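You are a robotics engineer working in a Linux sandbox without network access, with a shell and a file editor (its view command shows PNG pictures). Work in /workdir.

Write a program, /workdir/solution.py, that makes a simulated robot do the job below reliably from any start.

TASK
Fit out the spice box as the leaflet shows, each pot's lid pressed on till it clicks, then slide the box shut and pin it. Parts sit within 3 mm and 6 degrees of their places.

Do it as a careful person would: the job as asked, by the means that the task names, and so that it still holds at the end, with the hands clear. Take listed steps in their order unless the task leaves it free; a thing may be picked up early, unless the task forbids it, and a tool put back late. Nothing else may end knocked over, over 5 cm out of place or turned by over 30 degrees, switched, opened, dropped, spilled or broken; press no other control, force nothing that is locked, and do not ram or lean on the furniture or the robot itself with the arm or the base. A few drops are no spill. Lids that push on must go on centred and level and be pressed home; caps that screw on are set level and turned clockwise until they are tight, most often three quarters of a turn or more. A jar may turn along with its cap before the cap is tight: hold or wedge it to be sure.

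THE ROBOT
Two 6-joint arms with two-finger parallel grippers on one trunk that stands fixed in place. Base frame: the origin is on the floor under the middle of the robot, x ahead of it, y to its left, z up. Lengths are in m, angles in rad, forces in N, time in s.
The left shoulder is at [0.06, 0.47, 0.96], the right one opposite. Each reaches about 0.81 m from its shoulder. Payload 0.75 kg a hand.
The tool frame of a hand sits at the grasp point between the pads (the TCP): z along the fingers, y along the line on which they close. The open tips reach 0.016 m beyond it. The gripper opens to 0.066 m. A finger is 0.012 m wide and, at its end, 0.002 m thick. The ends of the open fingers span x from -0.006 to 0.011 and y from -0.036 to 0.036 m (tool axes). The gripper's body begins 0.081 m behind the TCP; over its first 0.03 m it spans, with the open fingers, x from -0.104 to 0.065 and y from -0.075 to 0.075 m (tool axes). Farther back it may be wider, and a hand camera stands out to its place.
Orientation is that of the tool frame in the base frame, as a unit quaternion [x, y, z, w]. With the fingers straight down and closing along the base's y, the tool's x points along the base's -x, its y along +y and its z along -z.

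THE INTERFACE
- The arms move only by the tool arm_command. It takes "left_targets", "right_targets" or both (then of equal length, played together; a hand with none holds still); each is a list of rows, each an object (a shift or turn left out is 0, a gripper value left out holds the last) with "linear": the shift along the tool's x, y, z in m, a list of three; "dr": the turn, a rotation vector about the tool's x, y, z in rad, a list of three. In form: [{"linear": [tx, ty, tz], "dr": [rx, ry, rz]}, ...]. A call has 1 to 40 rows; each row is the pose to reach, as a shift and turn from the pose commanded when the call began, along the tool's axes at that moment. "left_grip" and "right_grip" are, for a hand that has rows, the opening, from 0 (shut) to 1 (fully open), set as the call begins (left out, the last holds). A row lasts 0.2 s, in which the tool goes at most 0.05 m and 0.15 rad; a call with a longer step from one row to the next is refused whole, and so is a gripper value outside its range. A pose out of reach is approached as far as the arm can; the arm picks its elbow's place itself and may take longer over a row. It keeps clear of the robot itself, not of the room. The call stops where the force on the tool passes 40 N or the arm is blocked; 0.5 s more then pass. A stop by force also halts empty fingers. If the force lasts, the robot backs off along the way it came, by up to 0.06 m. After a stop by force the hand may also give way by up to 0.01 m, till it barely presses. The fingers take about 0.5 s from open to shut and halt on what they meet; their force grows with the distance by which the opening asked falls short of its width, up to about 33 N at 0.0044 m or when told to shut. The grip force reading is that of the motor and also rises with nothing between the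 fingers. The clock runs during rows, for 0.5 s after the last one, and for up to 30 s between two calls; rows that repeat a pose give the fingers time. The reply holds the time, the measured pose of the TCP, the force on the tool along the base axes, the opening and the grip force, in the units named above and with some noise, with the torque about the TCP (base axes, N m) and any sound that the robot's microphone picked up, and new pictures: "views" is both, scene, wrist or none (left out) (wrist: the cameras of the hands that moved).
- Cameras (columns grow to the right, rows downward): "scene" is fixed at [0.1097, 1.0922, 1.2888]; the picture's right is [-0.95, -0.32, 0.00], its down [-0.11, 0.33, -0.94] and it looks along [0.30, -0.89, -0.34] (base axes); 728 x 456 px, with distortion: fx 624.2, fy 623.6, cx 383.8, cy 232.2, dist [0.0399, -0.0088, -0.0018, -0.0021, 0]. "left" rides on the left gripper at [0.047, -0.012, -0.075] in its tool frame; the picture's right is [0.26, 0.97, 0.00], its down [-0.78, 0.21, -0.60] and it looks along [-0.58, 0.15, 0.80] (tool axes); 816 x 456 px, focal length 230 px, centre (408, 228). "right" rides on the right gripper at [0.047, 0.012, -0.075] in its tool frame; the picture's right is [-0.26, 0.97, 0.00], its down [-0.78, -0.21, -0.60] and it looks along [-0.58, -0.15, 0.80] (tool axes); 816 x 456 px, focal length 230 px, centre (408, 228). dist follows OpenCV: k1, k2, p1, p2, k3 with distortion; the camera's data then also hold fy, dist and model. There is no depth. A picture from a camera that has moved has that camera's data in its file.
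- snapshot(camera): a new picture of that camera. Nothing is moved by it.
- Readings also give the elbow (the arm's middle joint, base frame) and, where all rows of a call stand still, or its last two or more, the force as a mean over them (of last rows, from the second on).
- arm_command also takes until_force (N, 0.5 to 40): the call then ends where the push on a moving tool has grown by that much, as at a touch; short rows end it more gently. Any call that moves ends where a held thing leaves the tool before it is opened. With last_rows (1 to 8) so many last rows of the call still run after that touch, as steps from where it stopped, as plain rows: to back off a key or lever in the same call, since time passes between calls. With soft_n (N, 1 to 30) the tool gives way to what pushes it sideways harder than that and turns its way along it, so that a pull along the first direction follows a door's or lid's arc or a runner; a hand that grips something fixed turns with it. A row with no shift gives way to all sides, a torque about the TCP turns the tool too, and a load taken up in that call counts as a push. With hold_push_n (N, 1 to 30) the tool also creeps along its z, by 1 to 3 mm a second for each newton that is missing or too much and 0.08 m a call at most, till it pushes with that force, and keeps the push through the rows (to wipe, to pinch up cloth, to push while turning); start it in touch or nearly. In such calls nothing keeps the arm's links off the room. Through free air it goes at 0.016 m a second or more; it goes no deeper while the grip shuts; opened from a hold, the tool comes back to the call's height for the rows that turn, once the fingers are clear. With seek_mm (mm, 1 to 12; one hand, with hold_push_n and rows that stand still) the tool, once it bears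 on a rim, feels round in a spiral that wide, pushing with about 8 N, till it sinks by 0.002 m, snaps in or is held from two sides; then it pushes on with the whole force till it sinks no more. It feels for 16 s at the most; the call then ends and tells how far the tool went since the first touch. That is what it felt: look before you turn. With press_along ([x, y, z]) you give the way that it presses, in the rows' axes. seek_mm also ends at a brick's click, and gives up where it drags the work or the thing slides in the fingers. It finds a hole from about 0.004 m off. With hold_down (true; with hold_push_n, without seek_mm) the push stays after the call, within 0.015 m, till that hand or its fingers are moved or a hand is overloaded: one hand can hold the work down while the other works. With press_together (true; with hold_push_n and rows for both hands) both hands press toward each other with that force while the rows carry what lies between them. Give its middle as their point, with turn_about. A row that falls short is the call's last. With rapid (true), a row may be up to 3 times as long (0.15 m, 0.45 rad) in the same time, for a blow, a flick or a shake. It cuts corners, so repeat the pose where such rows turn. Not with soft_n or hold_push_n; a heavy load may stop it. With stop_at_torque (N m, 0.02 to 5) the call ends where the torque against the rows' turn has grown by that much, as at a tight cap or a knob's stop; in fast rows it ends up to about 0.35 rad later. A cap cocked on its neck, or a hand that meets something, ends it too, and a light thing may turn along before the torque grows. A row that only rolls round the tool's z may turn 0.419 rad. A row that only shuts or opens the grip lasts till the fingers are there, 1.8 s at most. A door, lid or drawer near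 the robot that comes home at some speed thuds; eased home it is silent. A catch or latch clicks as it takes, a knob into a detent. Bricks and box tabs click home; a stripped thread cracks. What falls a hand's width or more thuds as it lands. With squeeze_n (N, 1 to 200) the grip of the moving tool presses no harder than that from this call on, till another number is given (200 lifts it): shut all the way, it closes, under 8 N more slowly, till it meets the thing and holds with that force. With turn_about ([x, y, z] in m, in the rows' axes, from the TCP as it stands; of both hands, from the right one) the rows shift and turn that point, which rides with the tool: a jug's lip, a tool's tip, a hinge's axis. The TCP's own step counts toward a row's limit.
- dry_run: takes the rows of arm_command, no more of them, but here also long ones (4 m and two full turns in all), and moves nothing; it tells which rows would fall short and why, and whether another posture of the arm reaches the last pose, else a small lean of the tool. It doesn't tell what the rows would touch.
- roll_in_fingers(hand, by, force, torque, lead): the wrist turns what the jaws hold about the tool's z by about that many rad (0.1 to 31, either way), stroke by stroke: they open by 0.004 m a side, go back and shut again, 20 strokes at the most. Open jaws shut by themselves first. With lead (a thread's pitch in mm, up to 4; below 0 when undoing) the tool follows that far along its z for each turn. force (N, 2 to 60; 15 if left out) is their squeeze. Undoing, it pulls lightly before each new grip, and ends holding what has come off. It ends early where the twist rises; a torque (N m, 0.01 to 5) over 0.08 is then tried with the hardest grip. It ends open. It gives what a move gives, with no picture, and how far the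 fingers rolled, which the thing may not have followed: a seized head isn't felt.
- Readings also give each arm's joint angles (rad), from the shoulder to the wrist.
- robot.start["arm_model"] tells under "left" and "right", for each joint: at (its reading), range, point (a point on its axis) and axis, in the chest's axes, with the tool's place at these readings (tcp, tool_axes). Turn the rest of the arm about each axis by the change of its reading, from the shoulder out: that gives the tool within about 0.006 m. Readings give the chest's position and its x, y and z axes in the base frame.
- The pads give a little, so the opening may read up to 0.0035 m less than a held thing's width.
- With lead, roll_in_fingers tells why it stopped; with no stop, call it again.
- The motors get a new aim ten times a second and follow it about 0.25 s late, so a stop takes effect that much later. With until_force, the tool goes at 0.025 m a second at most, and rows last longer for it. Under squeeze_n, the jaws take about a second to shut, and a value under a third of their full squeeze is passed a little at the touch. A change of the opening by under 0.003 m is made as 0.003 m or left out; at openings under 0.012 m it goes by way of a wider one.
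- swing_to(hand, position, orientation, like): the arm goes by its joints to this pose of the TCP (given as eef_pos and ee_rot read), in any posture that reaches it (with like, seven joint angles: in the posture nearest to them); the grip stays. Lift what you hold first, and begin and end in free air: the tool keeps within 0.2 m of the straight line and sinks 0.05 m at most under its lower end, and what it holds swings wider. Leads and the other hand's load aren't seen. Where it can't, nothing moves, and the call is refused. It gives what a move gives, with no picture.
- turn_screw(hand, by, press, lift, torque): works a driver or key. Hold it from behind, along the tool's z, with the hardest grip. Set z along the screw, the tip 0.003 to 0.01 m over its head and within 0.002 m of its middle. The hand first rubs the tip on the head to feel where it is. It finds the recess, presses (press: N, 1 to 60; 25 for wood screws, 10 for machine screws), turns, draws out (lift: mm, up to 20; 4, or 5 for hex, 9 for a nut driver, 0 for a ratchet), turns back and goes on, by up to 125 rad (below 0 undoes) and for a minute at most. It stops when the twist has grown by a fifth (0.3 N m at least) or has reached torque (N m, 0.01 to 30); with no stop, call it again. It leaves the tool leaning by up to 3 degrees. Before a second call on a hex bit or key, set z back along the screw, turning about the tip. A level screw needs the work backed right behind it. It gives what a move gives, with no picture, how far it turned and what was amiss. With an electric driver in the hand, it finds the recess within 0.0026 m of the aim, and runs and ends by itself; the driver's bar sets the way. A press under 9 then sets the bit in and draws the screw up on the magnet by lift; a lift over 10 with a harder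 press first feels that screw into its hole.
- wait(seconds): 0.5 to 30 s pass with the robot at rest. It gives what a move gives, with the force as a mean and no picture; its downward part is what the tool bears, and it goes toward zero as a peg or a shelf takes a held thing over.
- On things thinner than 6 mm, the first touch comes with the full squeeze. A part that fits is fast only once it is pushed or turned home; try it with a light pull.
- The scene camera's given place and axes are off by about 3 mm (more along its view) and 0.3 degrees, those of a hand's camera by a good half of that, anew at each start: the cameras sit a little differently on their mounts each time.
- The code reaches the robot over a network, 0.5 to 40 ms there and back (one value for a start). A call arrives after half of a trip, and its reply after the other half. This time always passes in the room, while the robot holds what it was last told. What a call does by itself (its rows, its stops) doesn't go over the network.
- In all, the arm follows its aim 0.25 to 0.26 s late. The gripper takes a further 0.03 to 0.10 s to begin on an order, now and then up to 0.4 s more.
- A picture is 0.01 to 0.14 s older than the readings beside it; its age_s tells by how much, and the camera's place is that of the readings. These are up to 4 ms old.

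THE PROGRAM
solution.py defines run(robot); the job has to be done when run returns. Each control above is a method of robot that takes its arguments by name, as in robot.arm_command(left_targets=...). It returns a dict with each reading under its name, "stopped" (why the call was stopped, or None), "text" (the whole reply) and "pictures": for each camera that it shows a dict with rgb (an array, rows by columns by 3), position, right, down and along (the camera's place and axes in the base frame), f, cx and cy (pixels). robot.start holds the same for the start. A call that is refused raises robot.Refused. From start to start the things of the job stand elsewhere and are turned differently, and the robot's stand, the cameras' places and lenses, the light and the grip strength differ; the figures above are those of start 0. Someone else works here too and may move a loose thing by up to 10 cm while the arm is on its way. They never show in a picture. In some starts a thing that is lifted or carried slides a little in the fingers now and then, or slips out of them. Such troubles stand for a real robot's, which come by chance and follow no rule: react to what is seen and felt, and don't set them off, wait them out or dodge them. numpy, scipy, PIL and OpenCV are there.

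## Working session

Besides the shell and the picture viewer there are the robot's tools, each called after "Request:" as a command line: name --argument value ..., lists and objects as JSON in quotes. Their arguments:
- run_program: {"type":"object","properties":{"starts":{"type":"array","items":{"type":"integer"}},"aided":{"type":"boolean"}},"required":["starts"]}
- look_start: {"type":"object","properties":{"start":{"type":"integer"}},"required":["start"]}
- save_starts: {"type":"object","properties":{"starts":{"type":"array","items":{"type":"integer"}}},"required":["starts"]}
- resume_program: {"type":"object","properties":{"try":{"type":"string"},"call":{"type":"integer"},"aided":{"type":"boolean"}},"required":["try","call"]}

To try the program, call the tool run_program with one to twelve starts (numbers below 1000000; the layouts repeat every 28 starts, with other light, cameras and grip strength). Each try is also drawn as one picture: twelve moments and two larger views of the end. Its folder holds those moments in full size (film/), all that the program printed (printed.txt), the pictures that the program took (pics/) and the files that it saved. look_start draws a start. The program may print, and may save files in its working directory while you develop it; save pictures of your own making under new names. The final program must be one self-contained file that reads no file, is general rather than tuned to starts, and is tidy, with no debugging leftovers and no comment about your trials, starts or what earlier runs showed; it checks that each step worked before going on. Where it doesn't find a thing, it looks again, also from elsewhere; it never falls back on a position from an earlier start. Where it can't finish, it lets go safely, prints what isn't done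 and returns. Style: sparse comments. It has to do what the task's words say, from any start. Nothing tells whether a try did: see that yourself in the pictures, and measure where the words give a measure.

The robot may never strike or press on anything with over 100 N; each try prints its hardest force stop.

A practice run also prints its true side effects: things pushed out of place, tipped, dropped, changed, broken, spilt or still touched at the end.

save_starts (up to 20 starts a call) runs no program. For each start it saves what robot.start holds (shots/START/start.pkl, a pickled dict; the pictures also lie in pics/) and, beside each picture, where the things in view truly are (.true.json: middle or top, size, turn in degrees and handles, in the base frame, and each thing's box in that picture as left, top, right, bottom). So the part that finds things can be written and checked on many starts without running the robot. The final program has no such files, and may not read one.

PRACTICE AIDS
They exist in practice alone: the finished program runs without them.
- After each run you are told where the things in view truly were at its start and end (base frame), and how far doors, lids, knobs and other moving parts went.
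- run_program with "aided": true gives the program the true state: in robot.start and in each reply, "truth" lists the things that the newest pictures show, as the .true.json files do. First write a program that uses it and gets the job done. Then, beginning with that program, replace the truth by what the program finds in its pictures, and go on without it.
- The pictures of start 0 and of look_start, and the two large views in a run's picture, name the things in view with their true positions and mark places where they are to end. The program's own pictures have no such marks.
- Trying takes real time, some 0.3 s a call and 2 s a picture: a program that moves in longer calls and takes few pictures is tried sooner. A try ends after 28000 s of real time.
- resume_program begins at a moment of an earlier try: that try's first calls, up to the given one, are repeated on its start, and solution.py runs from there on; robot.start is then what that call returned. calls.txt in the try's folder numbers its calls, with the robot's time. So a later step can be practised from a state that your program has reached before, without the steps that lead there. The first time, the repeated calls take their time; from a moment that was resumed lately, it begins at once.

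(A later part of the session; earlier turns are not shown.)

```bash
cd /workdir && cat src/30_arm.py src/40_world.py
```

```text
# ---------------------------------------------------------------- arms

DOWN = np.diag([-1.0, 1.0, -1.0])
FLANGE = np.array([[0.0, 0.0, 1.0], [0.0, 1.0, 0.0], [-1.0, 0.0, 0.0]])
MAX_GAP = 0.066
STIFFNESS = np.array([43.0, 265.0, 227.0, 10.4, 37.0, 10.4])
FRICTION = np.array([0.005, 0.0115, 0.008, 0.002, 0.0015, 0.005])
HEAVY = np.array([False, True, True, False, False, False])


class Trouble(Exception):
    """A step did not work out as planned."""


def pointing(yaw, lean=0.0):
    """Fingers down, leaning towards the heading `yaw`, with the camera behind them."""
    return rot((0, 0, yaw)) @ rot((0, -lean, 0)) @ DOWN


class Arm:
    """One arm. Joint vectors are waist, shoulder, elbow, roll, pitch, spin."""

    def __init__(self, robot, name):
        self.robot, self.name = robot, name
        start = robot.start
        model = start["arm_model"][name]
        points = np.array(model["point"])
        upper = points[3] - points[1]
        self.shoulder = np.array(start["chest position"]) + points[1]
        self.upper = np.linalg.norm(upper)
        self.fore = np.linalg.norm(points[5] - points[3])
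        self.hand = np.linalg.norm(model["tcp"] - points[5])
        self.crook = np.arctan2(np.hypot(*upper[:2]), upper[2]) - model["at"][1]
        self.low, self.high = np.array(model["range"])[[0, 1, 3, 4, 5, 6]].T + [[0.1], [-0.1]]
        self.high[1], self.low[2], self.low[4] = self.high[1] + 0.05, self.crook + 0.3, 0.3
        self.offset = np.zeros(6)
        self.mount = MOUNTS[name]
        self.table_tone = np.array([0.06, -0.22, 5.1])
        self.held = self.hold = self.taken = self.origin = None
        self.heard = 0
        self.read(start)
        self.sent = self.q - self.sag(self.q)
        self.synced = False

    def links(self, q):
        out = heading(q[0])
        slope = q[1] + q[2] - np.pi / 2
        elbow = self.shoulder + self.upper * (np.sin(q[1] + self.crook) * out + np.cos(q[1] + self.crook) * UP)
        wrist = elbow + self.fore * (np.cos(slope) * out - np.sin(slope) * UP)
        return elbow, wrist, rot((0, 0, q[0])) @ rot((0, slope, 0))

    def fk(self, q):
        _, wrist, R = self.links(q)
        R = R @ rot((q[3], 0, 0)) @ rot((0, q[4], 0)) @ rot((q[5], 0, 0)) @ FLANGE
        return frame(wrist + self.hand * R[:, 2], R)

    def ik(self, T):
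        """Joint vectors for one pose or an array of poses."""
        w = T[..., :3, 3] - self.hand * T[..., :3, 2] - self.shoulder
        a, b = self.upper, self.fore
        bend = np.arccos(np.clip(((w * w).sum(-1) - a * a - b * b) / (2 * a * b), -1, 1))
        waist = np.arctan2(w[..., 1], w[..., 0])
        lift = np.arctan2(np.hypot(w[..., 0], w[..., 1]), w[..., 2]) - np.arctan2(b * np.sin(bend), a + b * np.cos(bend))
        x, y, z = np.moveaxis(T[..., :3, :3] @ FLANGE.T, (-2, -1), (0, 1))
        x, y = np.cos(waist) * x + np.sin(waist) * y, np.cos(waist) * y - np.sin(waist) * x
        x, z = np.sin(lift + bend) * x + np.cos(lift + bend) * z, np.sin(lift + bend) * z - np.cos(lift + bend) * x
        return np.stack([waist, lift - self.crook, bend + self.crook, np.arctan2(y[0], -z[0]),
                         np.arccos(np.clip(x[0], -1, 1)), np.arctan2(x[1], x[2])], -1)

    def jacobian(self, q):
        elbow, wrist, R = self.links(q)
        T = self.fk(q)
        axes = np.array([UP, R[:, 1], R[:, 1], R[:, 0], R @ rot((q[3], 0, 0))[:, 1], T[:3, 2]])
        pivots = np.array([self.shoulder, self.shoulder, elbow, wrist, wrist, wrist])
        return np.vstack([np.cross(axes, T[:3, 3] - pivots).T, axes.T])

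    def room(self, T):
        """How far the joints stay from their limits at this pose (rad); below 0 is out of reach."""
        q = self.ik(T)
        return np.minimum(np.minimum(q, q - self.offset) - self.low, self.high - np.maximum(q, q - self.offset)).min(-1)

    def strain(self, T):
        """A cost for working at this pose and coming to it from above; infinite out of reach."""
        room = np.minimum(self.room(T), self.room(T + np.outer(np.r_[UP, 0], (0, 0, 0, 0.07))))
        q = self.ik(T)
        cost = 3 * np.maximum(0.4 - room, 0) + 30 * np.maximum(-room, 0) + 0.05 * np.abs(q[..., 5]) + 0.1 * np.abs(q[..., 3])
        return np.where(room > -0.035, cost, np.inf)

    def sag(self, q):
        elbow, wrist, _ = self.links(q)
        out = heading(q[0])
        return np.array([0, 0.041 * (wrist - self.shoulder) @ out, 0.033 * (wrist - elbow) @ out, 0, 0, 0])

    def read(self, reply):
        name = self.name
        self.q = self.ik(frame(reply[name + "_eef_pos"], Rotation.from_quat(reply[name + "_ee_rot"]).as_matrix()))
        self.gap = reply[name + "_finger_gap"]
        self.reply = reply

    def call(self, control, **arguments):
        try:
            self.read(getattr(self.robot, control)(**arguments))
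        except self.robot.Refused as refusal:
            self.synced = False
            raise Trouble(f"the {self.name} arm refused a move: {refusal}") from None
        self.heard += sum(self.reply["text"].count(sound) for sound in ("click", "snap"))

    @property
    def emptied(self):
        return self.held is not None and self.gap < 0.3 * self.hold.width

    @property
    def pose(self):
        return self.fk(self.q + self.offset)

    def sync(self):
        """Give the arm an absolute command, so that the commanded pose is known again."""
        aim = self.q - self.sag(self.q)
        T = self.fk(aim)
        self.call("swing_to", hand=self.name, position=T[:3, 3].tolist(), like=list(self.reply[self.name + "_joint angles"]),
                  orientation=Rotation.from_matrix(T[:3, :3]).as_quat().tolist())
        self.sent, self.synced = aim, True

    def send(self, aims, gap=None, **options):
        """Command a list of joint vectors, one a row."""
        if not self.synced:
            self.sync()
        if gap is not None:
            options[self.name + "_grip"] = float(np.clip(gap / MAX_GAP, 0, 1))
        for first in range(0, len(aims), 40):
            base = inv(self.fk(self.sent))
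            steps = [twist(base @ self.fk(q)) for q in aims[first:first + 40]]
            rows = [{"linear": d[:3].tolist(), "dr": d[3:].tolist()} for d in steps]
            self.call("arm_command", **{self.name + "_targets": rows}, **options)
            self.sent = aims[first:first + 40][-1]
            if self.reply["stopped"] or "out of reach" in self.reply["text"]:
                self.sent, self.synced = self.q - self.sag(self.q), False
                raise Trouble(f"the {self.name} arm was stopped: {self.reply['stopped'] or 'out of reach'}")
            if self.emptied:
                raise Trouble(f"the {self.held.name} slipped out")

    def grip(self, gap, rows=4, **options):
        self.send([self.sent] * rows, gap, **options)

    def look(self, gap=None):
        self.send([self.sent] * (1 if gap is None else 5), gap, views="wrist")
        return View(self, self.reply["pictures"][self.name]["rgb"])

    def route(self, A, B, step=0.03):
        """Joint vectors from pose A to pose B, turning about the vertical; None where there is no way."""
        turn = wrap(np.arctan2(B[1, 1], B[0, 1]) - np.arctan2(A[1, 1], A[0, 1]))
        wrists = [T[:3, 3] - self.hand * T[:3, 2] for T in (A, B)]
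        for turn in (turn, turn - np.copysign(2 * np.pi, turn)):
            tip = rotvec(A[:3, :3].T @ rot((0, 0, -turn)) @ B[:3, :3])
            length = np.linalg.norm(wrists[1] - wrists[0]) + self.hand * np.linalg.norm(tip)
            length += abs(turn) * self.hand * max(np.hypot(*A[:2, 2]), np.hypot(*B[:2, 2]))
            n = int(np.ceil(1.45 * max(length / step, (abs(turn) + np.linalg.norm(tip)) / 0.115))) + 1
            path = [self.ik(A)]
            for t in np.arange(1, n + 1) / n:
                t = t * t * (3 - 2 * t)
                R = rot((0, 0, t * turn)) @ A[:3, :3] @ rot(t * tip)
                p = (1 - t) * wrists[0] + t * wrists[1] + self.hand * R[:, 2]
                p[2] = (1 - t) * A[2, 3] + t * B[2, 3]
                q = self.ik(frame(p, R))
                over = np.maximum(self.low - 0.07 - q + self.offset, q - self.offset - self.high - 0.07)
                if np.abs(q - path[-1]).max() > 0.4 or over.max() > 0 or q[2] < self.crook + 0.1:
                    break
                path.append(q)
            else:
                return path[1:]
        return None

    def follow(self, path, gap=None):
        """Run along true joint vectors, leading each joint by its sag and its friction."""
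        lead = self.sent - self.q + self.sag(self.q)
        aims, last = [], self.q
        for q in path:
            q = q - self.offset
            moving = np.abs(q - last) > 0.003
            lead = np.where(moving, np.sign(q - last) * FRICTION, np.clip(lead, -FRICTION, FRICTION))
            last = np.where(moving, q, last)
            aims.append(q - self.sag(q) + lead)
        self.send(self.paced(aims), gap)

    def paced(self, aims):
        out, last = [], self.sent
        for q in aims:
            d = twist(inv(self.fk(last)) @ self.fk(q))
            n = int(1 + max(np.linalg.norm(d[:3]) / 0.045, np.linalg.norm(d[3:]) / 0.14))
            out += [last + (q - last) * k / n for k in range(1, n + 1)]
            last = q
        return out

    def move(self, T, gap=None, step=0.01):
        path = self.route(self.pose, T, step)
        if path is None:
            raise Trouble(f"no way for the {self.name} arm")
        self.follow(path, gap)

    def error(self, T):
        now = self.pose
        return np.r_[T[:3, 3] - now[:3, 3], rotvec(T[:3, :3] @ now[:3, :3].T)]

    def trim(self, T, side=0.7 * MM, height=1.5 * MM, turn=0.8 * DEG, point=(0, 0, 0)):
        """Work the hand on to a nearby pose against the joints' friction, measured at a point of the tool frame."""
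        scale = np.array([side, side, height, 1.5 * turn, 1.5 * turn, turn])
        weigh = np.eye(6)
        weigh[:3, 3:] = np.cross(np.eye(3), T[:3, :3] @ point).T
        weigh, effort = weigh / scale[:, None], 0
        for _ in range(4):
            e = weigh @ self.error(T)
            effort = effort + self.error(T)[:3]
            if np.abs(e).max() < 1 or np.linalg.norm(effort) > 0.015:
                break
            J = weigh @ self.jacobian(self.q + self.offset)
            step = np.zeros(6)
            step[~HEAVY] = np.linalg.lstsq(J[:, ~HEAVY], e, rcond=None)[0]
            if np.abs(e - J @ step).max() > 0.85:
                step = np.linalg.solve(J, e)
            lead = self.sent - self.q + self.sag(self.q)
            slack = np.maximum(0.85 * FRICTION - np.sign(step) * lead, 0)
            step = np.where(np.abs(step) > np.where(HEAVY, 0.0015, 0.0007), step + np.sign(step) * slack, 0)
            self.send(self.paced([self.sent + step * 0.7, self.sent + step]))

    def push(self, T, force, rows=4):
        """Lean on something with a force (base axes), as if the hand stood at the pose T."""
        q = self.ik(T)
        give = self.jacobian(q)[:3].T @ force / STIFFNESS
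        aim = q - self.offset - self.sag(q) + give + np.clip(3 * give, -FRICTION, FRICTION)
        self.send(self.paced([self.sent + (aim - self.sent) * k / rows for k in range(1, rows + 1)]))
# ---------------------------------------------------------------- what is where

STAND_HALF, STAND_SLOPE, STAND_SIZE = 0.21, 0.51, (0.2, 0.27)


def spread(*sigmas):
    return np.diag(np.square(sigmas))


class Thing:
    """A part. It lies on the table, sits in another part, or is held; `local` is its pose there."""

    def __init__(self, name, shape, rests=(np.eye(4),), turns=0, sides=1, least=0.55):
        self.name, self.shape, self.rests, self.turns, self.sides = name, shape, rests, turns, sides
        self.kind = " ".join(word for word in name.split() if word not in (*COLOURS, "lower", "upper"))
        self.rest = rests[0]
        self.place = self.holder = self.local = self.index = self.last = None
        self.trust, self.least = 0, least

    @property
    def known(self):
        return self.holder.known if isinstance(self.holder, Thing) else self.holder is not None or self.place is not None

    @property
    def pose(self):
        if self.holder is not None:
            return self.holder.pose @ self.local
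        return self.lying(self.place)

    def lying(self, place):
        return upright(place[0], place[1], TABLE, place[2]) @ self.rest

    def put_in(self, holder, local):
        self.holder, self.local, self.place = holder, local, None

    def lose(self):
        self.last = self.pose[:2, 3] if self.known else self.last
        self.holder = self.place = None

    def points(self, pose=None):
        return apply(self.pose if pose is None else pose, self.shape.points)


class World:
    """A Kalman filter over the arms' joint errors and the places of the things on the table."""

    def __init__(self, arms, things):
        self.arms, self.things = arms, things
        self.stand, self.corner = upright(0.6, -0.1, TABLE), np.array([0.4, -0.4])
        for k, arm in enumerate(arms):
            arm.index, arm.seen_at = slice(6 * k, 6 * k + 6), arm.q
        for k, thing in enumerate(things):
            thing.index = slice(12 + 3 * k, 15 + 3 * k)
        self.cov = np.zeros((12 + 3 * len(things),) * 2)
        for arm in arms:
            self.doubt(arm, 0.006, 0.055)

    def doubt(self, arm, shift, turn):
        undo = np.linalg.inv(arm.jacobian(arm.q))
        self.cov[arm.index, arm.index] += undo @ spread(*[shift] * 3, *[turn] * 3) @ undo.T + shift ** 2 * np.eye(6)

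    def loosen(self, thing, shift, turn):
        self.cov[thing.index, thing.index] += spread(shift, shift, turn if thing.turns else 0)

    def lay(self, thing, place, shift, turn, rest=None):
        thing.place, thing.holder = np.array(place) * (1.0, 1.0, bool(thing.turns)), None
        thing.rest = thing.rest if rest is None else rest
        self.cov[thing.index], self.cov[:, thing.index] = 0, 0
        self.loosen(thing, shift, turn)

    def occluders(self, view, but):
        back = inv(view.camera)
        return [(t.shape, back @ t.pose) for t in self.things if t.known and t is not but]

    def relative(self, view, thing):
        """The thing's pose in the camera frame, and its derivative by the filter's state."""
        T, arm = thing.pose, view.arm
        J = arm.jacobian(view.q + arm.offset)
        G = np.zeros((6, len(self.cov)))
        G[:, arm.index] = -J
        G[:3, arm.index] -= np.cross(J[3:].T, T[:3, 3] - arm.fk(view.q + arm.offset)[:3, 3]).T
        G[:2, thing.index] = np.c_[np.eye(2), np.cross(UP, T[:3, 3] - thing.place)[:2]]
        G[5, thing.index.stop - 1] = 1
        return inv(view.camera) @ T, np.vstack([T[:3, :3].T @ G[:3], T[:3, :3].T @ G[3:]])

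    def misfit(self, X, shape):
        """Covariance of the errors in one picture that don't average out."""
        middle = apply(X, shape.middle)
        far, size = np.linalg.norm(middle), np.linalg.norm(shape.high - shape.low)
< truncated 43 characters >dle), far / FOCAL
        C = spread(*[0.2 * MM + 0.3 * pixel] * 3, *[0.002 + 0.8 * pixel / size] * 3)
        C[:3, :3] += np.outer(ray, ray) * (far * (0.003 + 0.9 * pixel / size)) ** 2
        return C

    def absorb(self, view, thing, match):
        soften = np.linalg.inv(np.eye(6) + match.info @ self.misfit(match.X, thing.shape))
        info, gone = soften @ match.info, 0
        for _ in range(3):
            X, G = self.relative(view, thing)
            gain = self.cov @ G.T @ np.linalg.inv(np.eye(6) + info @ G @ self.cov @ G.T)
            total = gain @ (soften @ match.pull + info @ (np.dot(G, gone + np.zeros(len(self.cov))) - twist(inv(match.X) @ X)))
            for arm in self.arms:
                arm.offset = arm.offset + (total - gone)[arm.index]
            for other in self.things:
                if other.place is not None:
                    other.place = other.place + (total - gone)[other.index]
            gone = total
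        self.cov = self.cov - gain @ info @ G @ self.cov
        self.cov = (self.cov + self.cov.T) / 2

    def in_view(self, view, thing):
        """The share of the thing's edges that this picture should show."""
        X = inv(view.camera) @ thing.pose
        if np.linalg.norm(X[:3, 3]) > 0.5:
            return 0.0
        P, _, sure = thing.shape.edges(inv(X)[:3, 3])
        return view.visible(X, P[sure], self.occluders(view, thing)).mean()

    def convincing(self, view, thing, match, least=0.5):
        return match.quality > least and view.likeness(thing.shape, match.X, self.occluders(view, thing)) > 0.5

    def track(self, view, thing):
        """Look for a thing at the place where it should be."""
        X, G = self.relative(view, thing)
        prior = G @ self.cov @ G.T
        if np.sqrt(np.trace(prior[:2, :2])) > 0.035 * np.linalg.norm(X[:3, 3]) + 0.003:
            return self.search(view, thing)
        match = view.fit(thing.shape, X, prior + self.misfit(X, thing.shape), self.occluders(view, thing))
        if match.seen > 0.12 and (match.quality > 0.7 or self.convincing(view, thing, match)):
            self.absorb(view, thing, match)
            return True
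        return False

    def candidates(self, view, thing, rest):
        """Places on the table at which the picture has roughly the thing's colours and edges."""
        shape, back = thing.shape, inv(view.camera)
        colour, skin = next(iter(shape.skin.items()))
        size, skin = np.linalg.norm(shape.high - shape.low), apply(rest, skin)
        cell = 0.006 if size > 0.1 else 0.0025
        grid = np.stack(np.meshgrid(np.arange(0.26, 0.86, cell), np.arange(-0.66, 0.6, cell),
                                    TABLE + skin[:, 2].mean()), -1)[:, :, 0]
        C = apply(back, grid)
        heat = lookup(view.colour(colour), project(C)) * view.shows(C) * (np.linalg.norm(C, axis=2) < 0.5)
        heat[heat > 0.1] *= view.visible(back, grid[heat > 0.1], self.occluders(view, thing), -4 * MM)
        heat = cv2.GaussianBlur(np.float32(heat * (heat > 0.1)), (0, 0), 0.7 * np.sqrt(skin.var(0).sum()) / cell)
        tops = np.argwhere((heat == cv2.dilate(heat, np.ones((7, 7)))) & (heat > 0.025))
        steps = 7 if thing.turns else 13
        offsets = np.array(spots(*[np.arange(-steps, steps + 1) * cell] * 2, 0))
        yaws = np.arange(thing.turns or 1) * 2 * np.pi / (thing.turns or 1)
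        found = []
        for top in sorted(map(tuple, tops), key=lambda top: -heat[top])[:5]:
            for yaw in yaws:
                middle = grid[top] - rot((0, 0, yaw)) @ skin.mean(0)
                X = back @ upright(*middle, yaw) @ rest
                shifts = (offsets @ back[:3, :3].T)[:, None]
                P, T, sure = shape.edges(inv(X)[:3, 3])
                keep = np.flatnonzero(sure)[::1 + sure.sum() // 80]
                normal = image_motion(X[:3, :3], apply(X, P[keep]), T[keep] @ X[:3, :3].T)[0]
                bins = np.rint(np.arctan2(normal[:, 1], normal[:, 0]) * 8 / np.pi).astype(int) % 8
                C = apply(X, P[keep]) + shifts
                ok = view.shows(C)
                edges = lookup(view.contrast(), project(C))[:, np.arange(len(keep)), bins]
                score = (edges * ok).sum(1) / (ok.sum(1) + 0.3 * len(keep))
                for name, P in shape.skin.items():
                    C = apply(X, P) + shifts
                    score *= np.minimum(0.25 + lookup(view.colour(name), project(C)).mean(1) * 1.5, 1)
                k = score.argmax()
                found.append((score[k], np.r_[(middle + offsets[k])[:2], yaw]))
        best = []
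        for score, place in sorted(found, key=lambda entry: -entry[0]):
            if score > 0.15 and all(np.hypot(*(place - other)[:2]) > size / 3 or abs(wrap((place - other)[2])) > 0.6 for other in best):
                best.append(place)
        return best[:6]

    def attempt(self, view, thing, rest, place):
        """Fit the thing at a place; None unless it is convincing."""
        before = thing.place, thing.rest, thing.holder, self.cov.copy()
        self.lay(thing, place, 0.03, 0.09, rest)
        X, G = self.relative(view, thing)
        prior, ray = G @ self.cov @ G.T, X[:3, :3].T @ unit(apply(X, thing.shape.middle))
        bearing = (np.eye(3) - np.outer(ray, ray)) @ np.c_[np.eye(3), np.cross(thing.shape.middle, np.eye(3))]
        prior -= prior @ bearing.T @ np.linalg.solve(bearing @ prior @ bearing.T + 0.004 ** 2 * np.eye(3), bearing @ prior)
        match = view.fit(thing.shape, X, prior + self.misfit(X, thing.shape), self.occluders(view, thing))
        if hasattr(self, "spy"): self.spy(view, thing, match)
        good = match.seen > 0.6 and self.convincing(view, thing, match, thing.least) and not self.crowded(thing)
        good = good and self.halo(view, thing, match) < 0.3
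        thing.place, thing.rest, thing.holder, self.cov = before
        base = view.camera @ match.X @ inv(rest)
        return (match, rest, np.r_[base[:2, 3], yaw_of(base)]) if good else None

    def search(self, view, thing):
        """Look for a thing anywhere in the picture."""
        found = [self.attempt(view, thing, rest, place) for rest in thing.rests for place in self.candidates(view, thing, rest)]
        found = sorted(filter(None, found), key=lambda entry: -entry[0].quality)
        if not found:
            return False
        match, rest, place = found[0]
        for k in range(1, thing.sides):
            other = self.attempt(view, thing, rest, found[0][2] + (0, 0, 2 * np.pi * k / thing.sides))
            if other and other[0].quality > match.quality:
                match, rest, place = other
        if thing.place is None or rest is not thing.rest or not self.expected(view, thing, match):
            self.lay(thing, place, 0.03, 0.5, rest)
        self.absorb(view, thing, match)
        return True

    def expected(self, view, thing, match):
        X, G = self.relative(view, thing)
        d = twist(inv(X) @ match.X)
        n = 6 if thing.turns else 3
        return d[:n] @ np.linalg.solve((G @ self.cov @ G.T + 4 * self.misfit(X, thing.shape))[:n, :n], d[:n]) < 20

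    def halo(self, view, thing, match):
        """How much of the thing's colour lies just outside its outline."""
        def hull(shape, X):
            return cv2.convexHull(np.int32(np.clip(project(apply(X, shape.points)), -2000, 2000)))

        ring = np.zeros(view.free.shape, np.uint8)
        cv2.polylines(ring, [hull(thing.shape, match.X)], True, 1, 13)
        for shape, X in [(thing.shape, match.X), *self.occluders(view, thing)]:
            if apply(X, shape.points)[:, 2].min() > 0.01:
                cv2.polylines(ring, [hull(shape, X)], True, 0, 5)
                cv2.fillConvexPoly(ring, hull(shape, X), 0)
        ring &= view.free
        return (view.colour(next(iter(thing.shape.skin))) * ring).sum() / (ring.sum() + 1)

    def crowded(self, thing):
        """Whether a larger thing lies at this thing's place."""
        for other in self.things:
            if other.place is not None and other is not thing and other.shape.radius >= thing.shape.radius:
                P = apply(inv(other.pose), apply(thing.pose, thing.shape.middle))
                if (np.abs(P - other.shape.middle) < (other.shape.high - other.shape.low) / 2).all():
                    return True
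        return False

    def line_score(self, views, P, along):
        """How clearly the pictures show edges through each set of points P (sets, points, 3)."""
        total = count = 0
        for view in views:
            back = inv(view.camera)
            C = apply(back, P)
            ok = view.shows(C) & (np.linalg.norm(C, axis=-1) < 0.5)
            d = project(C + 0.001 * along @ back[:3, :3].T) - project(C)
            bins = np.rint(np.arctan2(d[..., 0], -d[..., 1]) * 8 / np.pi).astype(int) % 8
            total = total + (np.take_along_axis(lookup(view.contrast(), project(C)), bins[..., None], -1)[..., 0] * ok).sum(1)
            count = count + ok.sum(1)
        return total / (count + 0.3 * P.shape[1])

    def find_furniture(self, views):
        """The table's near right corner, and the foot of the leaflet's stand."""
        outermost = np.vstack([t.points() for t in self.things if t.known]).min(0)
        for k, first, run in ((0, 0.2, np.arange(-0.45, 0.3, 0.012)), (1, -0.7, np.arange(0.38, 0.62, 0.008))):
            across, along = np.eye(3)[[k, 1 - k]]
            tried = np.arange(first, outermost[k] - 0.004, 0.002)
            P = [np.outer(run - run.mean(), along + slant * across) + run.mean() * along + at * across + TABLE * UP
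                 for at in tried for slant in np.linspace(-0.02, 0.02, 7)]
            score = self.line_score(views, np.array(P), along)
            self.corner[k] = tried[score.argmax() // 7] if score.max() > 0.35 else outermost[k]
        slope = np.array([STAND_SLOPE, 0, 1])
        sheet = np.array(spots((0,), np.linspace(-0.19, 0.19, 12), 0) + [h * slope + (0, y, 0) for h in np.arange(0.01, 0.09, 0.015) for y in (-STAND_HALF, STAND_HALF)])
        along = np.array([(0, 1, 0)] * 12 + [unit(slope)] * 12)
        shifts = np.array(spots(np.arange(0.56, 0.8, 0.004), np.arange(-0.3, 0.1, 0.005), TABLE))
        best = 0
        for yaw in np.arange(-12, 13, 1.5) * DEG:
            R = rot((0, 0, yaw))
            score = self.line_score(views, sheet @ R.T + shifts[:, None], along @ R.T)
            if score.max() > best:
                best, self.stand = score.max(), upright(*shifts[score.argmax()], yaw)
        return best

    def clearance(self, P, ignore=(), sideways=1.0):
        """How near the points come to the stand or to any thing."""
        x, y, z = apply(inv(self.stand), P).T
        gap = np.max([0.89 * (STAND_SLOPE * z - x), np.abs(y) - STAND_HALF, x - STAND_SIZE[0], z - STAND_SIZE[1]], 0).min() - 0.008
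        low, high = P.min(0), P.max(0)
        for thing in self.things:
            if thing.known and thing not in ignore:
                T = thing.pose
                if np.linalg.norm(T[:3, 3] - np.clip(T[:3, 3], low, high)) < thing.shape.radius + 0.08:
                    gap = min(gap, thing.shape.distance(apply(inv(T), P), sideways))
        return gap

    def on_table(self, P):
        """How far sets of points keep from the table's near and right edges."""
        return (P[..., :2] - self.corner).min((-1, -2))

    def observe(self, view, seek=()):
        """Update from one picture; returns the things that it showed. Those to seek are searched for anywhere in it."""
        arm = view.arm
        moved = np.linalg.norm(view.q - arm.seen_at)
        self.cov[arm.index, arm.index] += np.eye(6) * (0.0008 ** 2 + 0.002 ** 2 * moved)
        arm.seen_at, seen = view.q, []
        for thing in self.things:
            share = self.in_view(view, thing) if thing.place is not None else 0
            if share > 0.15 and not self.crowded(thing) and self.track(view, thing):
                thing.trust = min(thing.trust + 1, 3)
            elif thing.holder is not None:
                continue
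            elif (share > 0.8 or thing in seek) and self.search(view, thing):
                thing.trust = 1
            else:
                thing.trust -= int(share > 0.8 or thing.place is not None and self.crowded(thing))
                if thing.trust <= 0:
                    thing.lose()
                continue
            seen.append(thing)
        return seen + [t for t in seek if isinstance(t.holder, Thing) and t.holder in seen and self.locate(view, t)]

    def locate(self, view, thing):
        """Measure where a part sits in its holder."""
        X, others = inv(view.camera) @ thing.pose, self.occluders(view, thing)
        match = view.fit(thing.shape, X, spread(2.5 * MM, 2.5 * MM, 0.4 * MM, 0.006, 0.006, 0.01 * bool(thing.turns)), others)
        if hasattr(self, "note"): self.note("locate", thing.name, f"q {match.quality:.2f} seen {match.seen:.2f} like {view.likeness(thing.shape, match.X, others):.2f}", twist(inv(X) @ match.X) * 1000)
        if match.quality > 0.55 and match.seen > 0.2:
            thing.local = thing.local @ inv(X) @ match.X
            return True
        return False


def footprint(P, step=0.012):
    """Points on and within the outline that the points P have from above."""
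    hull = cv2.convexHull(np.float32(P[:, :2]))[:, 0]
    hull = np.vstack([hull, hull[:1]])
    way = np.r_[0, np.cumsum(np.linalg.norm(np.diff(hull, axis=0), axis=1))]
    at = np.linspace(0, way[-1], int(way[-1] / step) + 1, endpoint=False)
    rim = np.c_[np.interp(at, way, hull[:, 0]), np.interp(at, way, hull[:, 1]), 0 * at]
    return np.vstack([rim, (rim[::3] + rim.mean(0)) / 2, rim.mean(0)])


def placed(poses, P):
    return P @ np.swapaxes(poses[..., :3, :3], -1, -2) + poses[..., None, :3, 3]


def distance_from(outline, P):
    """How far sets of points keep from the outline that some other points have from above."""
    origin, cell = np.array([0.1, -0.85]), 0.002
    free = np.ones((800, 450), np.uint8)
    cv2.fillConvexPoly(free, cv2.convexHull(np.int32(np.rint((outline[:, :2] - origin) / cell))), 0)
    return lookup(cv2.distanceTransform(free, cv2.DIST_L2, 5) * cell, (P[..., :2] - origin) / cell).min(-1)


COLOUR_CELLS = {"red": (-1, 1), "yellow": (1, 1), "green": (-1, -1), "blue": (1, -1)}
PIN_LYING = frame((-0.0225, 0, 0.007), rot((0, np.pi / 2, 0)))


def make_things():
    things = [Thing("box", box_shape(), turns=36, sides=4, least=0.76), Thing("rack", rack_shape(True), turns=36, least=0.7),
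              Thing("sliding lid", cover_shape(), turns=36)]
    things += [Thing(f"{colour} pot", pot_shape(colour)) for colour in COLOUR_CELLS]
    things += [Thing(f"{colour} pot lid", lid_shape(colour)) for colour in COLOUR_CELLS]
    things += [Thing("pin", pin_shape(), [PIN_LYING], turns=24, sides=2)]
    racked = frame((0, 0, 0.006))
    return things + [Thing(f"{name} divider", divider_shape(name == "lower"), [racked], turns=36) for name in ("lower", "upper")]
```

```bash
cd /workdir && cat src/50_hands.py
```

```text
# ---------------------------------------------------------------- looking, taking and putting

PAD = np.array([3, 0, 13]) * MM
HOVER = 0.04
TURNS = np.array([upright(0, 0, 0, k * np.pi / 12) for k in range(24)])
LOOKOUTS = [(0.35, 0.1, 0), (0.42, 0.1, 0.25), (0.52, 0.15, 0.4), (0.55, 0.42, 0.4), (0.43, 0.42, 0.25), (0.33, 0.33, 0)]

Way = namedtuple("Way", "cost arm grip turn")


def above(T, height):
    return T + np.outer(np.r_[UP, 0], (0, 0, 0, height))


def within(A, B, shift, turn):
    d = twist(inv(A) @ B)
    return np.linalg.norm(d[:3]) < shift and np.linalg.norm(d[3:]) < turn


class Grip:
    """A hand pose in a thing's frame; `turns` are the thing's poses that come to the same hold.

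    Lengths in mm: the width held, the openings to come and to go with, and the room that the hand needs.
    """

    def __init__(self, point, yaw, lean, width, opening, release, cost=0.0, rest=np.eye(4), tight=2.5, turns=TURNS[:1]):
        R = pointing(yaw, lean)
        self.tool, self.turns = inv(rest) @ frame(np.array(point) * MM - R @ PAD, R), turns
        self.width, self.opening, self.release, self.tight = np.array([width, opening, release, tight]) * MM
        self.cost = cost + abs(lean)


class Hands:
    def __init__(self, robot):
        self.robot = robot
        self.left, self.right = self.arms = [Arm(robot, "left"), Arm(robot, "right")]
        self.world = World(self.arms, make_things())
        self.things = {thing.name: thing for thing in self.world.things}

    def side(self, arm):
        return 1 if arm is self.left else -1

    def family(self, thing):
        return [t for t in self.world.things if thing and (t is thing or t.holder is thing)]

    def travel(self, arm, goal, gap=None):
        """Take the hand to a pose, only as high over the things as it must go."""
        start, load = arm.pose, self.family(arm.held)
        P = hand_points(round(max(arm.gap, gap or 0), 3))
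        if arm.held:
            P = np.vstack([P, arm.held.points(arm.held.local)])
        floor = TABLE + 0.035 * any(not t.known for t in self.world.things)
        middle = (start[:3, 3] + goal[:3, 3]) / 2
        back = 0.3 * (arm.shoulder - middle) * (1, 1, 0) + middle
        ahead = pointing(np.arctan2(*(back - arm.shoulder)[1::-1]))
        for z in np.arange(min(start[2, 3], goal[2, 3], 1.0), 1.01, 0.015):
            ends = [above(T, max(z - T[2, 3], 0)) for T in (start, goal)]
            for via in ([], *([frame((*back[:2], z), R)] for R in (start[:3, :3], goal[:3, :3], ahead))):
                poses = [start, ends[0], *via, ends[1], goal]
                legs = [arm.route(A, B) if np.abs(A - B).max() > 1e-6 else [] for A, B in zip(poses, poses[1:])]
                if all(leg is not None for leg in legs):
                    sweep = (apply(arm.fk(q), P) for leg in legs[1:-1] for q in leg)
                    if all(min(Q[:, 2].min() - floor, self.world.clearance(Q, load, 0.5)) > 0.011 for Q in sweep):
                        return arm.follow([q for leg in legs for q in leg], gap)
        raise Trouble(f"no free way for the {arm.name} arm")

    def park(self, arm):
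        rest = frame((0.24, 0.52 * self.side(arm), 0.98), pointing(0))
        if np.linalg.norm(arm.error(rest)[:3]) > 0.05:
            self.travel(arm, rest)

    def use(self, arm):
        self.park(self.right if arm is self.left else self.left)

    def look(self, arm, seek=(), gap=None):
        view = arm.look(gap)
        view.felt = arm.held and self.feel(view)
        view.seen = self.world.observe(view, seek)
        return view

    def feel(self, view):
        """Measure how the held thing sits in the fingers."""
        arm, thing = view.arm, view.arm.held
        lever = np.eye(6)
        lever[:3, 3:] = np.cross(apply(inv(arm.taken), PAD), np.eye(3)).T
        lever = lever @ np.kron(np.eye(2), arm.taken[:3, :3].T)
        plays = spread(1.2 * MM, 0.5 * MM, 1.2 * MM, 0.02, 0.03, 0.02), spread(5 * MM, 1.5 * MM, 5 * MM, 0.05, 0.15, 0.05)
        firm, slid = (view.fit(thing.shape, inv(arm.mount) @ arm.taken, lever @ play @ lever.T) for play in plays)
        match = slid if slid.quality > firm.quality + 0.08 else firm
        self.note(f"feel {thing.name} q {firm.quality:.2f} {slid.quality:.2f} seen {match.seen:.2f} gap {arm.gap * 1000:.1f}", twist(arm.mount @ match.X @ inv(arm.taken)) * 1000)
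        if match.quality > 0.55:
            thing.local = arm.mount @ match.X
            arm.taken = thing.local if match is slid else arm.taken
        return match.quality > 0.55

    def survey(self):
        """Calibrate the cameras and find the things."""
        world, views = self.world, []
        wanted = [thing for thing in world.things if "divider" not in thing.name]
        for arm in (self.right, self.left):
            self.use(arm)
            for k, (x, y, lean) in enumerate(LOOKOUTS):
                self.travel(arm, frame((x, y * self.side(arm), 0.97), pointing(0, lean)))
                if k == 0:
                    calibrate_camera(arm, [(arm.look(gap).rgb, arm.gap) for gap in (MAX_GAP, 0.045, 0.03)])
                for gap in sorted((0.005, MAX_GAP), key=lambda gap: abs(gap - arm.gap)):
                    views.append(self.look(arm, [t for t in wanted if not t.known], gap))
                    views[-1].cache.clear()
        for arm in self.arms:
            world.doubt(arm, 0.002, 0.012)
        for thing in wanted:
            world.loosen(thing, 0.003, 0.02)
        for view in views:
            world.observe(view, [t for t in wanted if not t.known])
            view.cache.clear()
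        world.find_furniture(views[::2])

    def inspect(self, point, seek):
        """Look at a point of the table, each time from a somewhat different side."""
        holding = [arm for arm in self.arms if arm.held]
        aim = np.array([-0.09, 0, 0.12 + 0.05 * bool(holding) + RNG.uniform(0, 0.03)])
        options = []
        for arm in holding or self.arms:
            for yaw in np.arange(12) * np.pi / 6:
                for R in (pointing(yaw, lean) for lean in (0, 0.25, 0.5)):
                    T = frame(np.r_[point, TABLE + 0.02] - R @ aim, R)
                    options.append((arm.strain(T) + np.hypot(*R[:2, 2]) + RNG.uniform(0, 0.8), arm, T))
        for cost, arm, T in sorted(options, key=lambda option: option[0]):
            if cost < np.inf and self.world.clearance(apply(T, hand_points(MAX_GAP)), self.family(arm.held)) > 0.02:
                self.use(arm)
                self.travel(arm, T, None if holding else MAX_GAP)
                return self.look(arm, seek).seen
        return []

    def find(self, thing):
        """Look for a thing, first round the place where it was, then all over the table."""
        last = thing.pose[:2, 3] if thing.known else thing.last
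        points = [] if last is None else [last + RNG.normal(0, 0.015 * k, 2) for k in range(4)]
        points += [(x, y) for x in (0.42, 0.64) for y in np.linspace(-0.48, 0.36, 5)[::1 if x < 0.5 else -1]]
        for k, point in enumerate(points):
            if k == 4:
                thing.lose()
            if thing in self.inspect(point, [thing] + [t for t in self.world.things if not t.known and t is not thing]):
                return
        raise Trouble(f"the {thing.name} is nowhere to be seen")

    def best_pose(self, grip, poses, costs, gap, ignore, limit=np.inf):
        """Of some poses of a thing, the cheapest at which the hand has room with this grip: its cost and number."""
        best = None
        for k in np.argsort(costs)[:60]:
            if costs[k] >= limit:
                break
            Q = apply(poses[k] @ grip.tool, hand_points(gap))
            if Q[:, 2].min() < TABLE + 1 * MM:
                continue
            room = self.world.clearance(np.vstack([Q + h * UP for h in (0, 0.02, 0.05)]), ignore)
            if room > grip.tight and costs[k] + 100 * max(0.01 - room, 0) < limit:
                limit, best = costs[k] + 100 * max(0.01 - room, 0), k
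        return limit, best

    def ways(self, thing, grips, arms, ignore=(), spare=1.5):
        """The ways to take a thing where it lies, from the cheapest to those that cost `spare` more."""
        options = [(arm.strain(thing.pose @ grip.turns @ grip.tool) + grip.cost, arm, grip) for arm in arms for grip in grips]
        ways, limit = [], np.inf
        for costs, arm, grip in sorted(options, key=lambda option: option[0].min()):
            cost, k = self.best_pose(grip, thing.pose @ grip.turns, costs, grip.opening, [*self.family(thing), *ignore], limit)
            if k is not None:
                ways.append(Way(cost, arm, grip, grip.turns[k]))
                limit = min(limit, cost + spare)
        return sorted(ways, key=lambda way: way.cost)

    def plan(self, thing, ways, goals, costs=0.0):
        """The cheapest of the ways to get a thing to one of the goals: the way, and the goal's number."""
        limit, best = np.inf, (None, None)
        for way in ways:
            total = way.cost + costs + way.arm.strain(goals @ way.grip.tool)
            limit, k = self.best_pose(way.grip, goals, total, way.grip.release, self.family(thing), limit)
            best = best if k is None else (way, k)
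        return best

    def take(self, thing, way):
        """Pick a thing up; False if it is not where it was thought to be."""
        arm, grip, planned = way.arm, way.grip, thing.pose
        self.use(arm)
        self.travel(arm, above(planned @ way.turn @ grip.tool, HOVER), grip.opening)
        for height in (0.018, 0.0):
            seen = thing in self.look(arm, [thing]).seen
            self.note("take", thing.name, seen, twist(inv(planned) @ thing.pose) * 1000 if thing.known else None)
            if not (thing.known and (seen or height == 0) and within(planned, thing.pose, 0.007, 0.12)):
                arm.move(above(arm.pose, 0.02))
                if not seen:
                    self.find(thing)
                return False
            T = above(thing.pose @ way.turn @ grip.tool, height)
            arm.move(T, step=0.007)
            if arm.error(T)[2] < -0.006:
                raise Trouble(f"the fingers came down on something at the {thing.name}")
            arm.trim(T, height=(1 if height == 0 else 3) * MM)
        self.note("err", arm.error(T) * 1000)
        arm.taken = inv(arm.pose) @ thing.pose @ way.turn
        arm.taken[1, 3] -= apply(arm.taken @ grip.tool, PAD)[1]
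        arm.grip(0, 5)
        self.note("gap", round(arm.gap * 1000, 1), arm.error(T) * 1000)
        if not max(0.3 * grip.width, grip.width - 4.5 * MM) < arm.gap < grip.width + 2.5 * MM:
            arm.grip(grip.opening)
            raise Trouble(f"the fingers did not close on the {thing.name} as they should")
        arm.origin = thing.pose @ way.turn, thing.holder
        thing.put_in(arm, arm.taken)
        arm.held, arm.hold = thing, grip
        return True

    def hand_for(self, arm, T, height=0.0):
        """The hand's pose that holds the thing this high above the pose T."""
        return above(T, height) @ inv(arm.held.local)

    def steer(self, arm, T, lead=(0, 0, 0), **tolerances):
        """Move the held thing to a nearby pose; its point `lead` matters most. False if it comes down on something."""
        goal = self.hand_for(arm, T)
        arm.move(goal, step=0.007)
        if arm.error(goal)[2] < -0.005:
            return False
        arm.trim(goal, point=apply(arm.held.local, lead), **tolerances)
        return True

    def lift(self, arm):
        arm.move(above(arm.pose, 0.022))
        self.look(arm)

    def let_go(self, arm, holder=None):
        thing, T = arm.held, arm.held.pose
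        arm.held, thing.trust = None, 2
        if holder:
            thing.put_in(holder, inv(holder.pose) @ T)
        else:
            thing.rest = thing.rests[0]
            base = T @ inv(thing.rest)
            self.world.lay(thing, (*base[:2, 3], yaw_of(base)), 0.002, 0.04)
        arm.grip(arm.hold.release, 5)
        arm.move(above(arm.pose, HOVER), step=0.015)

    def put_down(self, arm, T, holder=None):
        self.travel(arm, self.hand_for(arm, T, 0.025))
        self.look(arm)
        self.steer(arm, above(T, 0.012), side=1.5 * MM, height=3 * MM, turn=1.2 * DEG)
        arm.move(self.hand_for(arm, T, -0.001), step=0.005)
        self.let_go(arm, holder)

    def recover(self):
        """Get both hands empty and clear after a mishap."""
        for arm in self.arms:
            thing = arm.held
            if arm.emptied:
                thing.lose()
                arm.held = None
            if arm.held:
                arm.move(above(arm.pose, 0.03))
                self.look(arm)
                self.put_down(arm, *arm.origin)
            elif arm.pose[2, 3] < TABLE + 0.13:
                arm.move(above(arm.pose, HOVER))

    def note(self, *words):
        pass
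```

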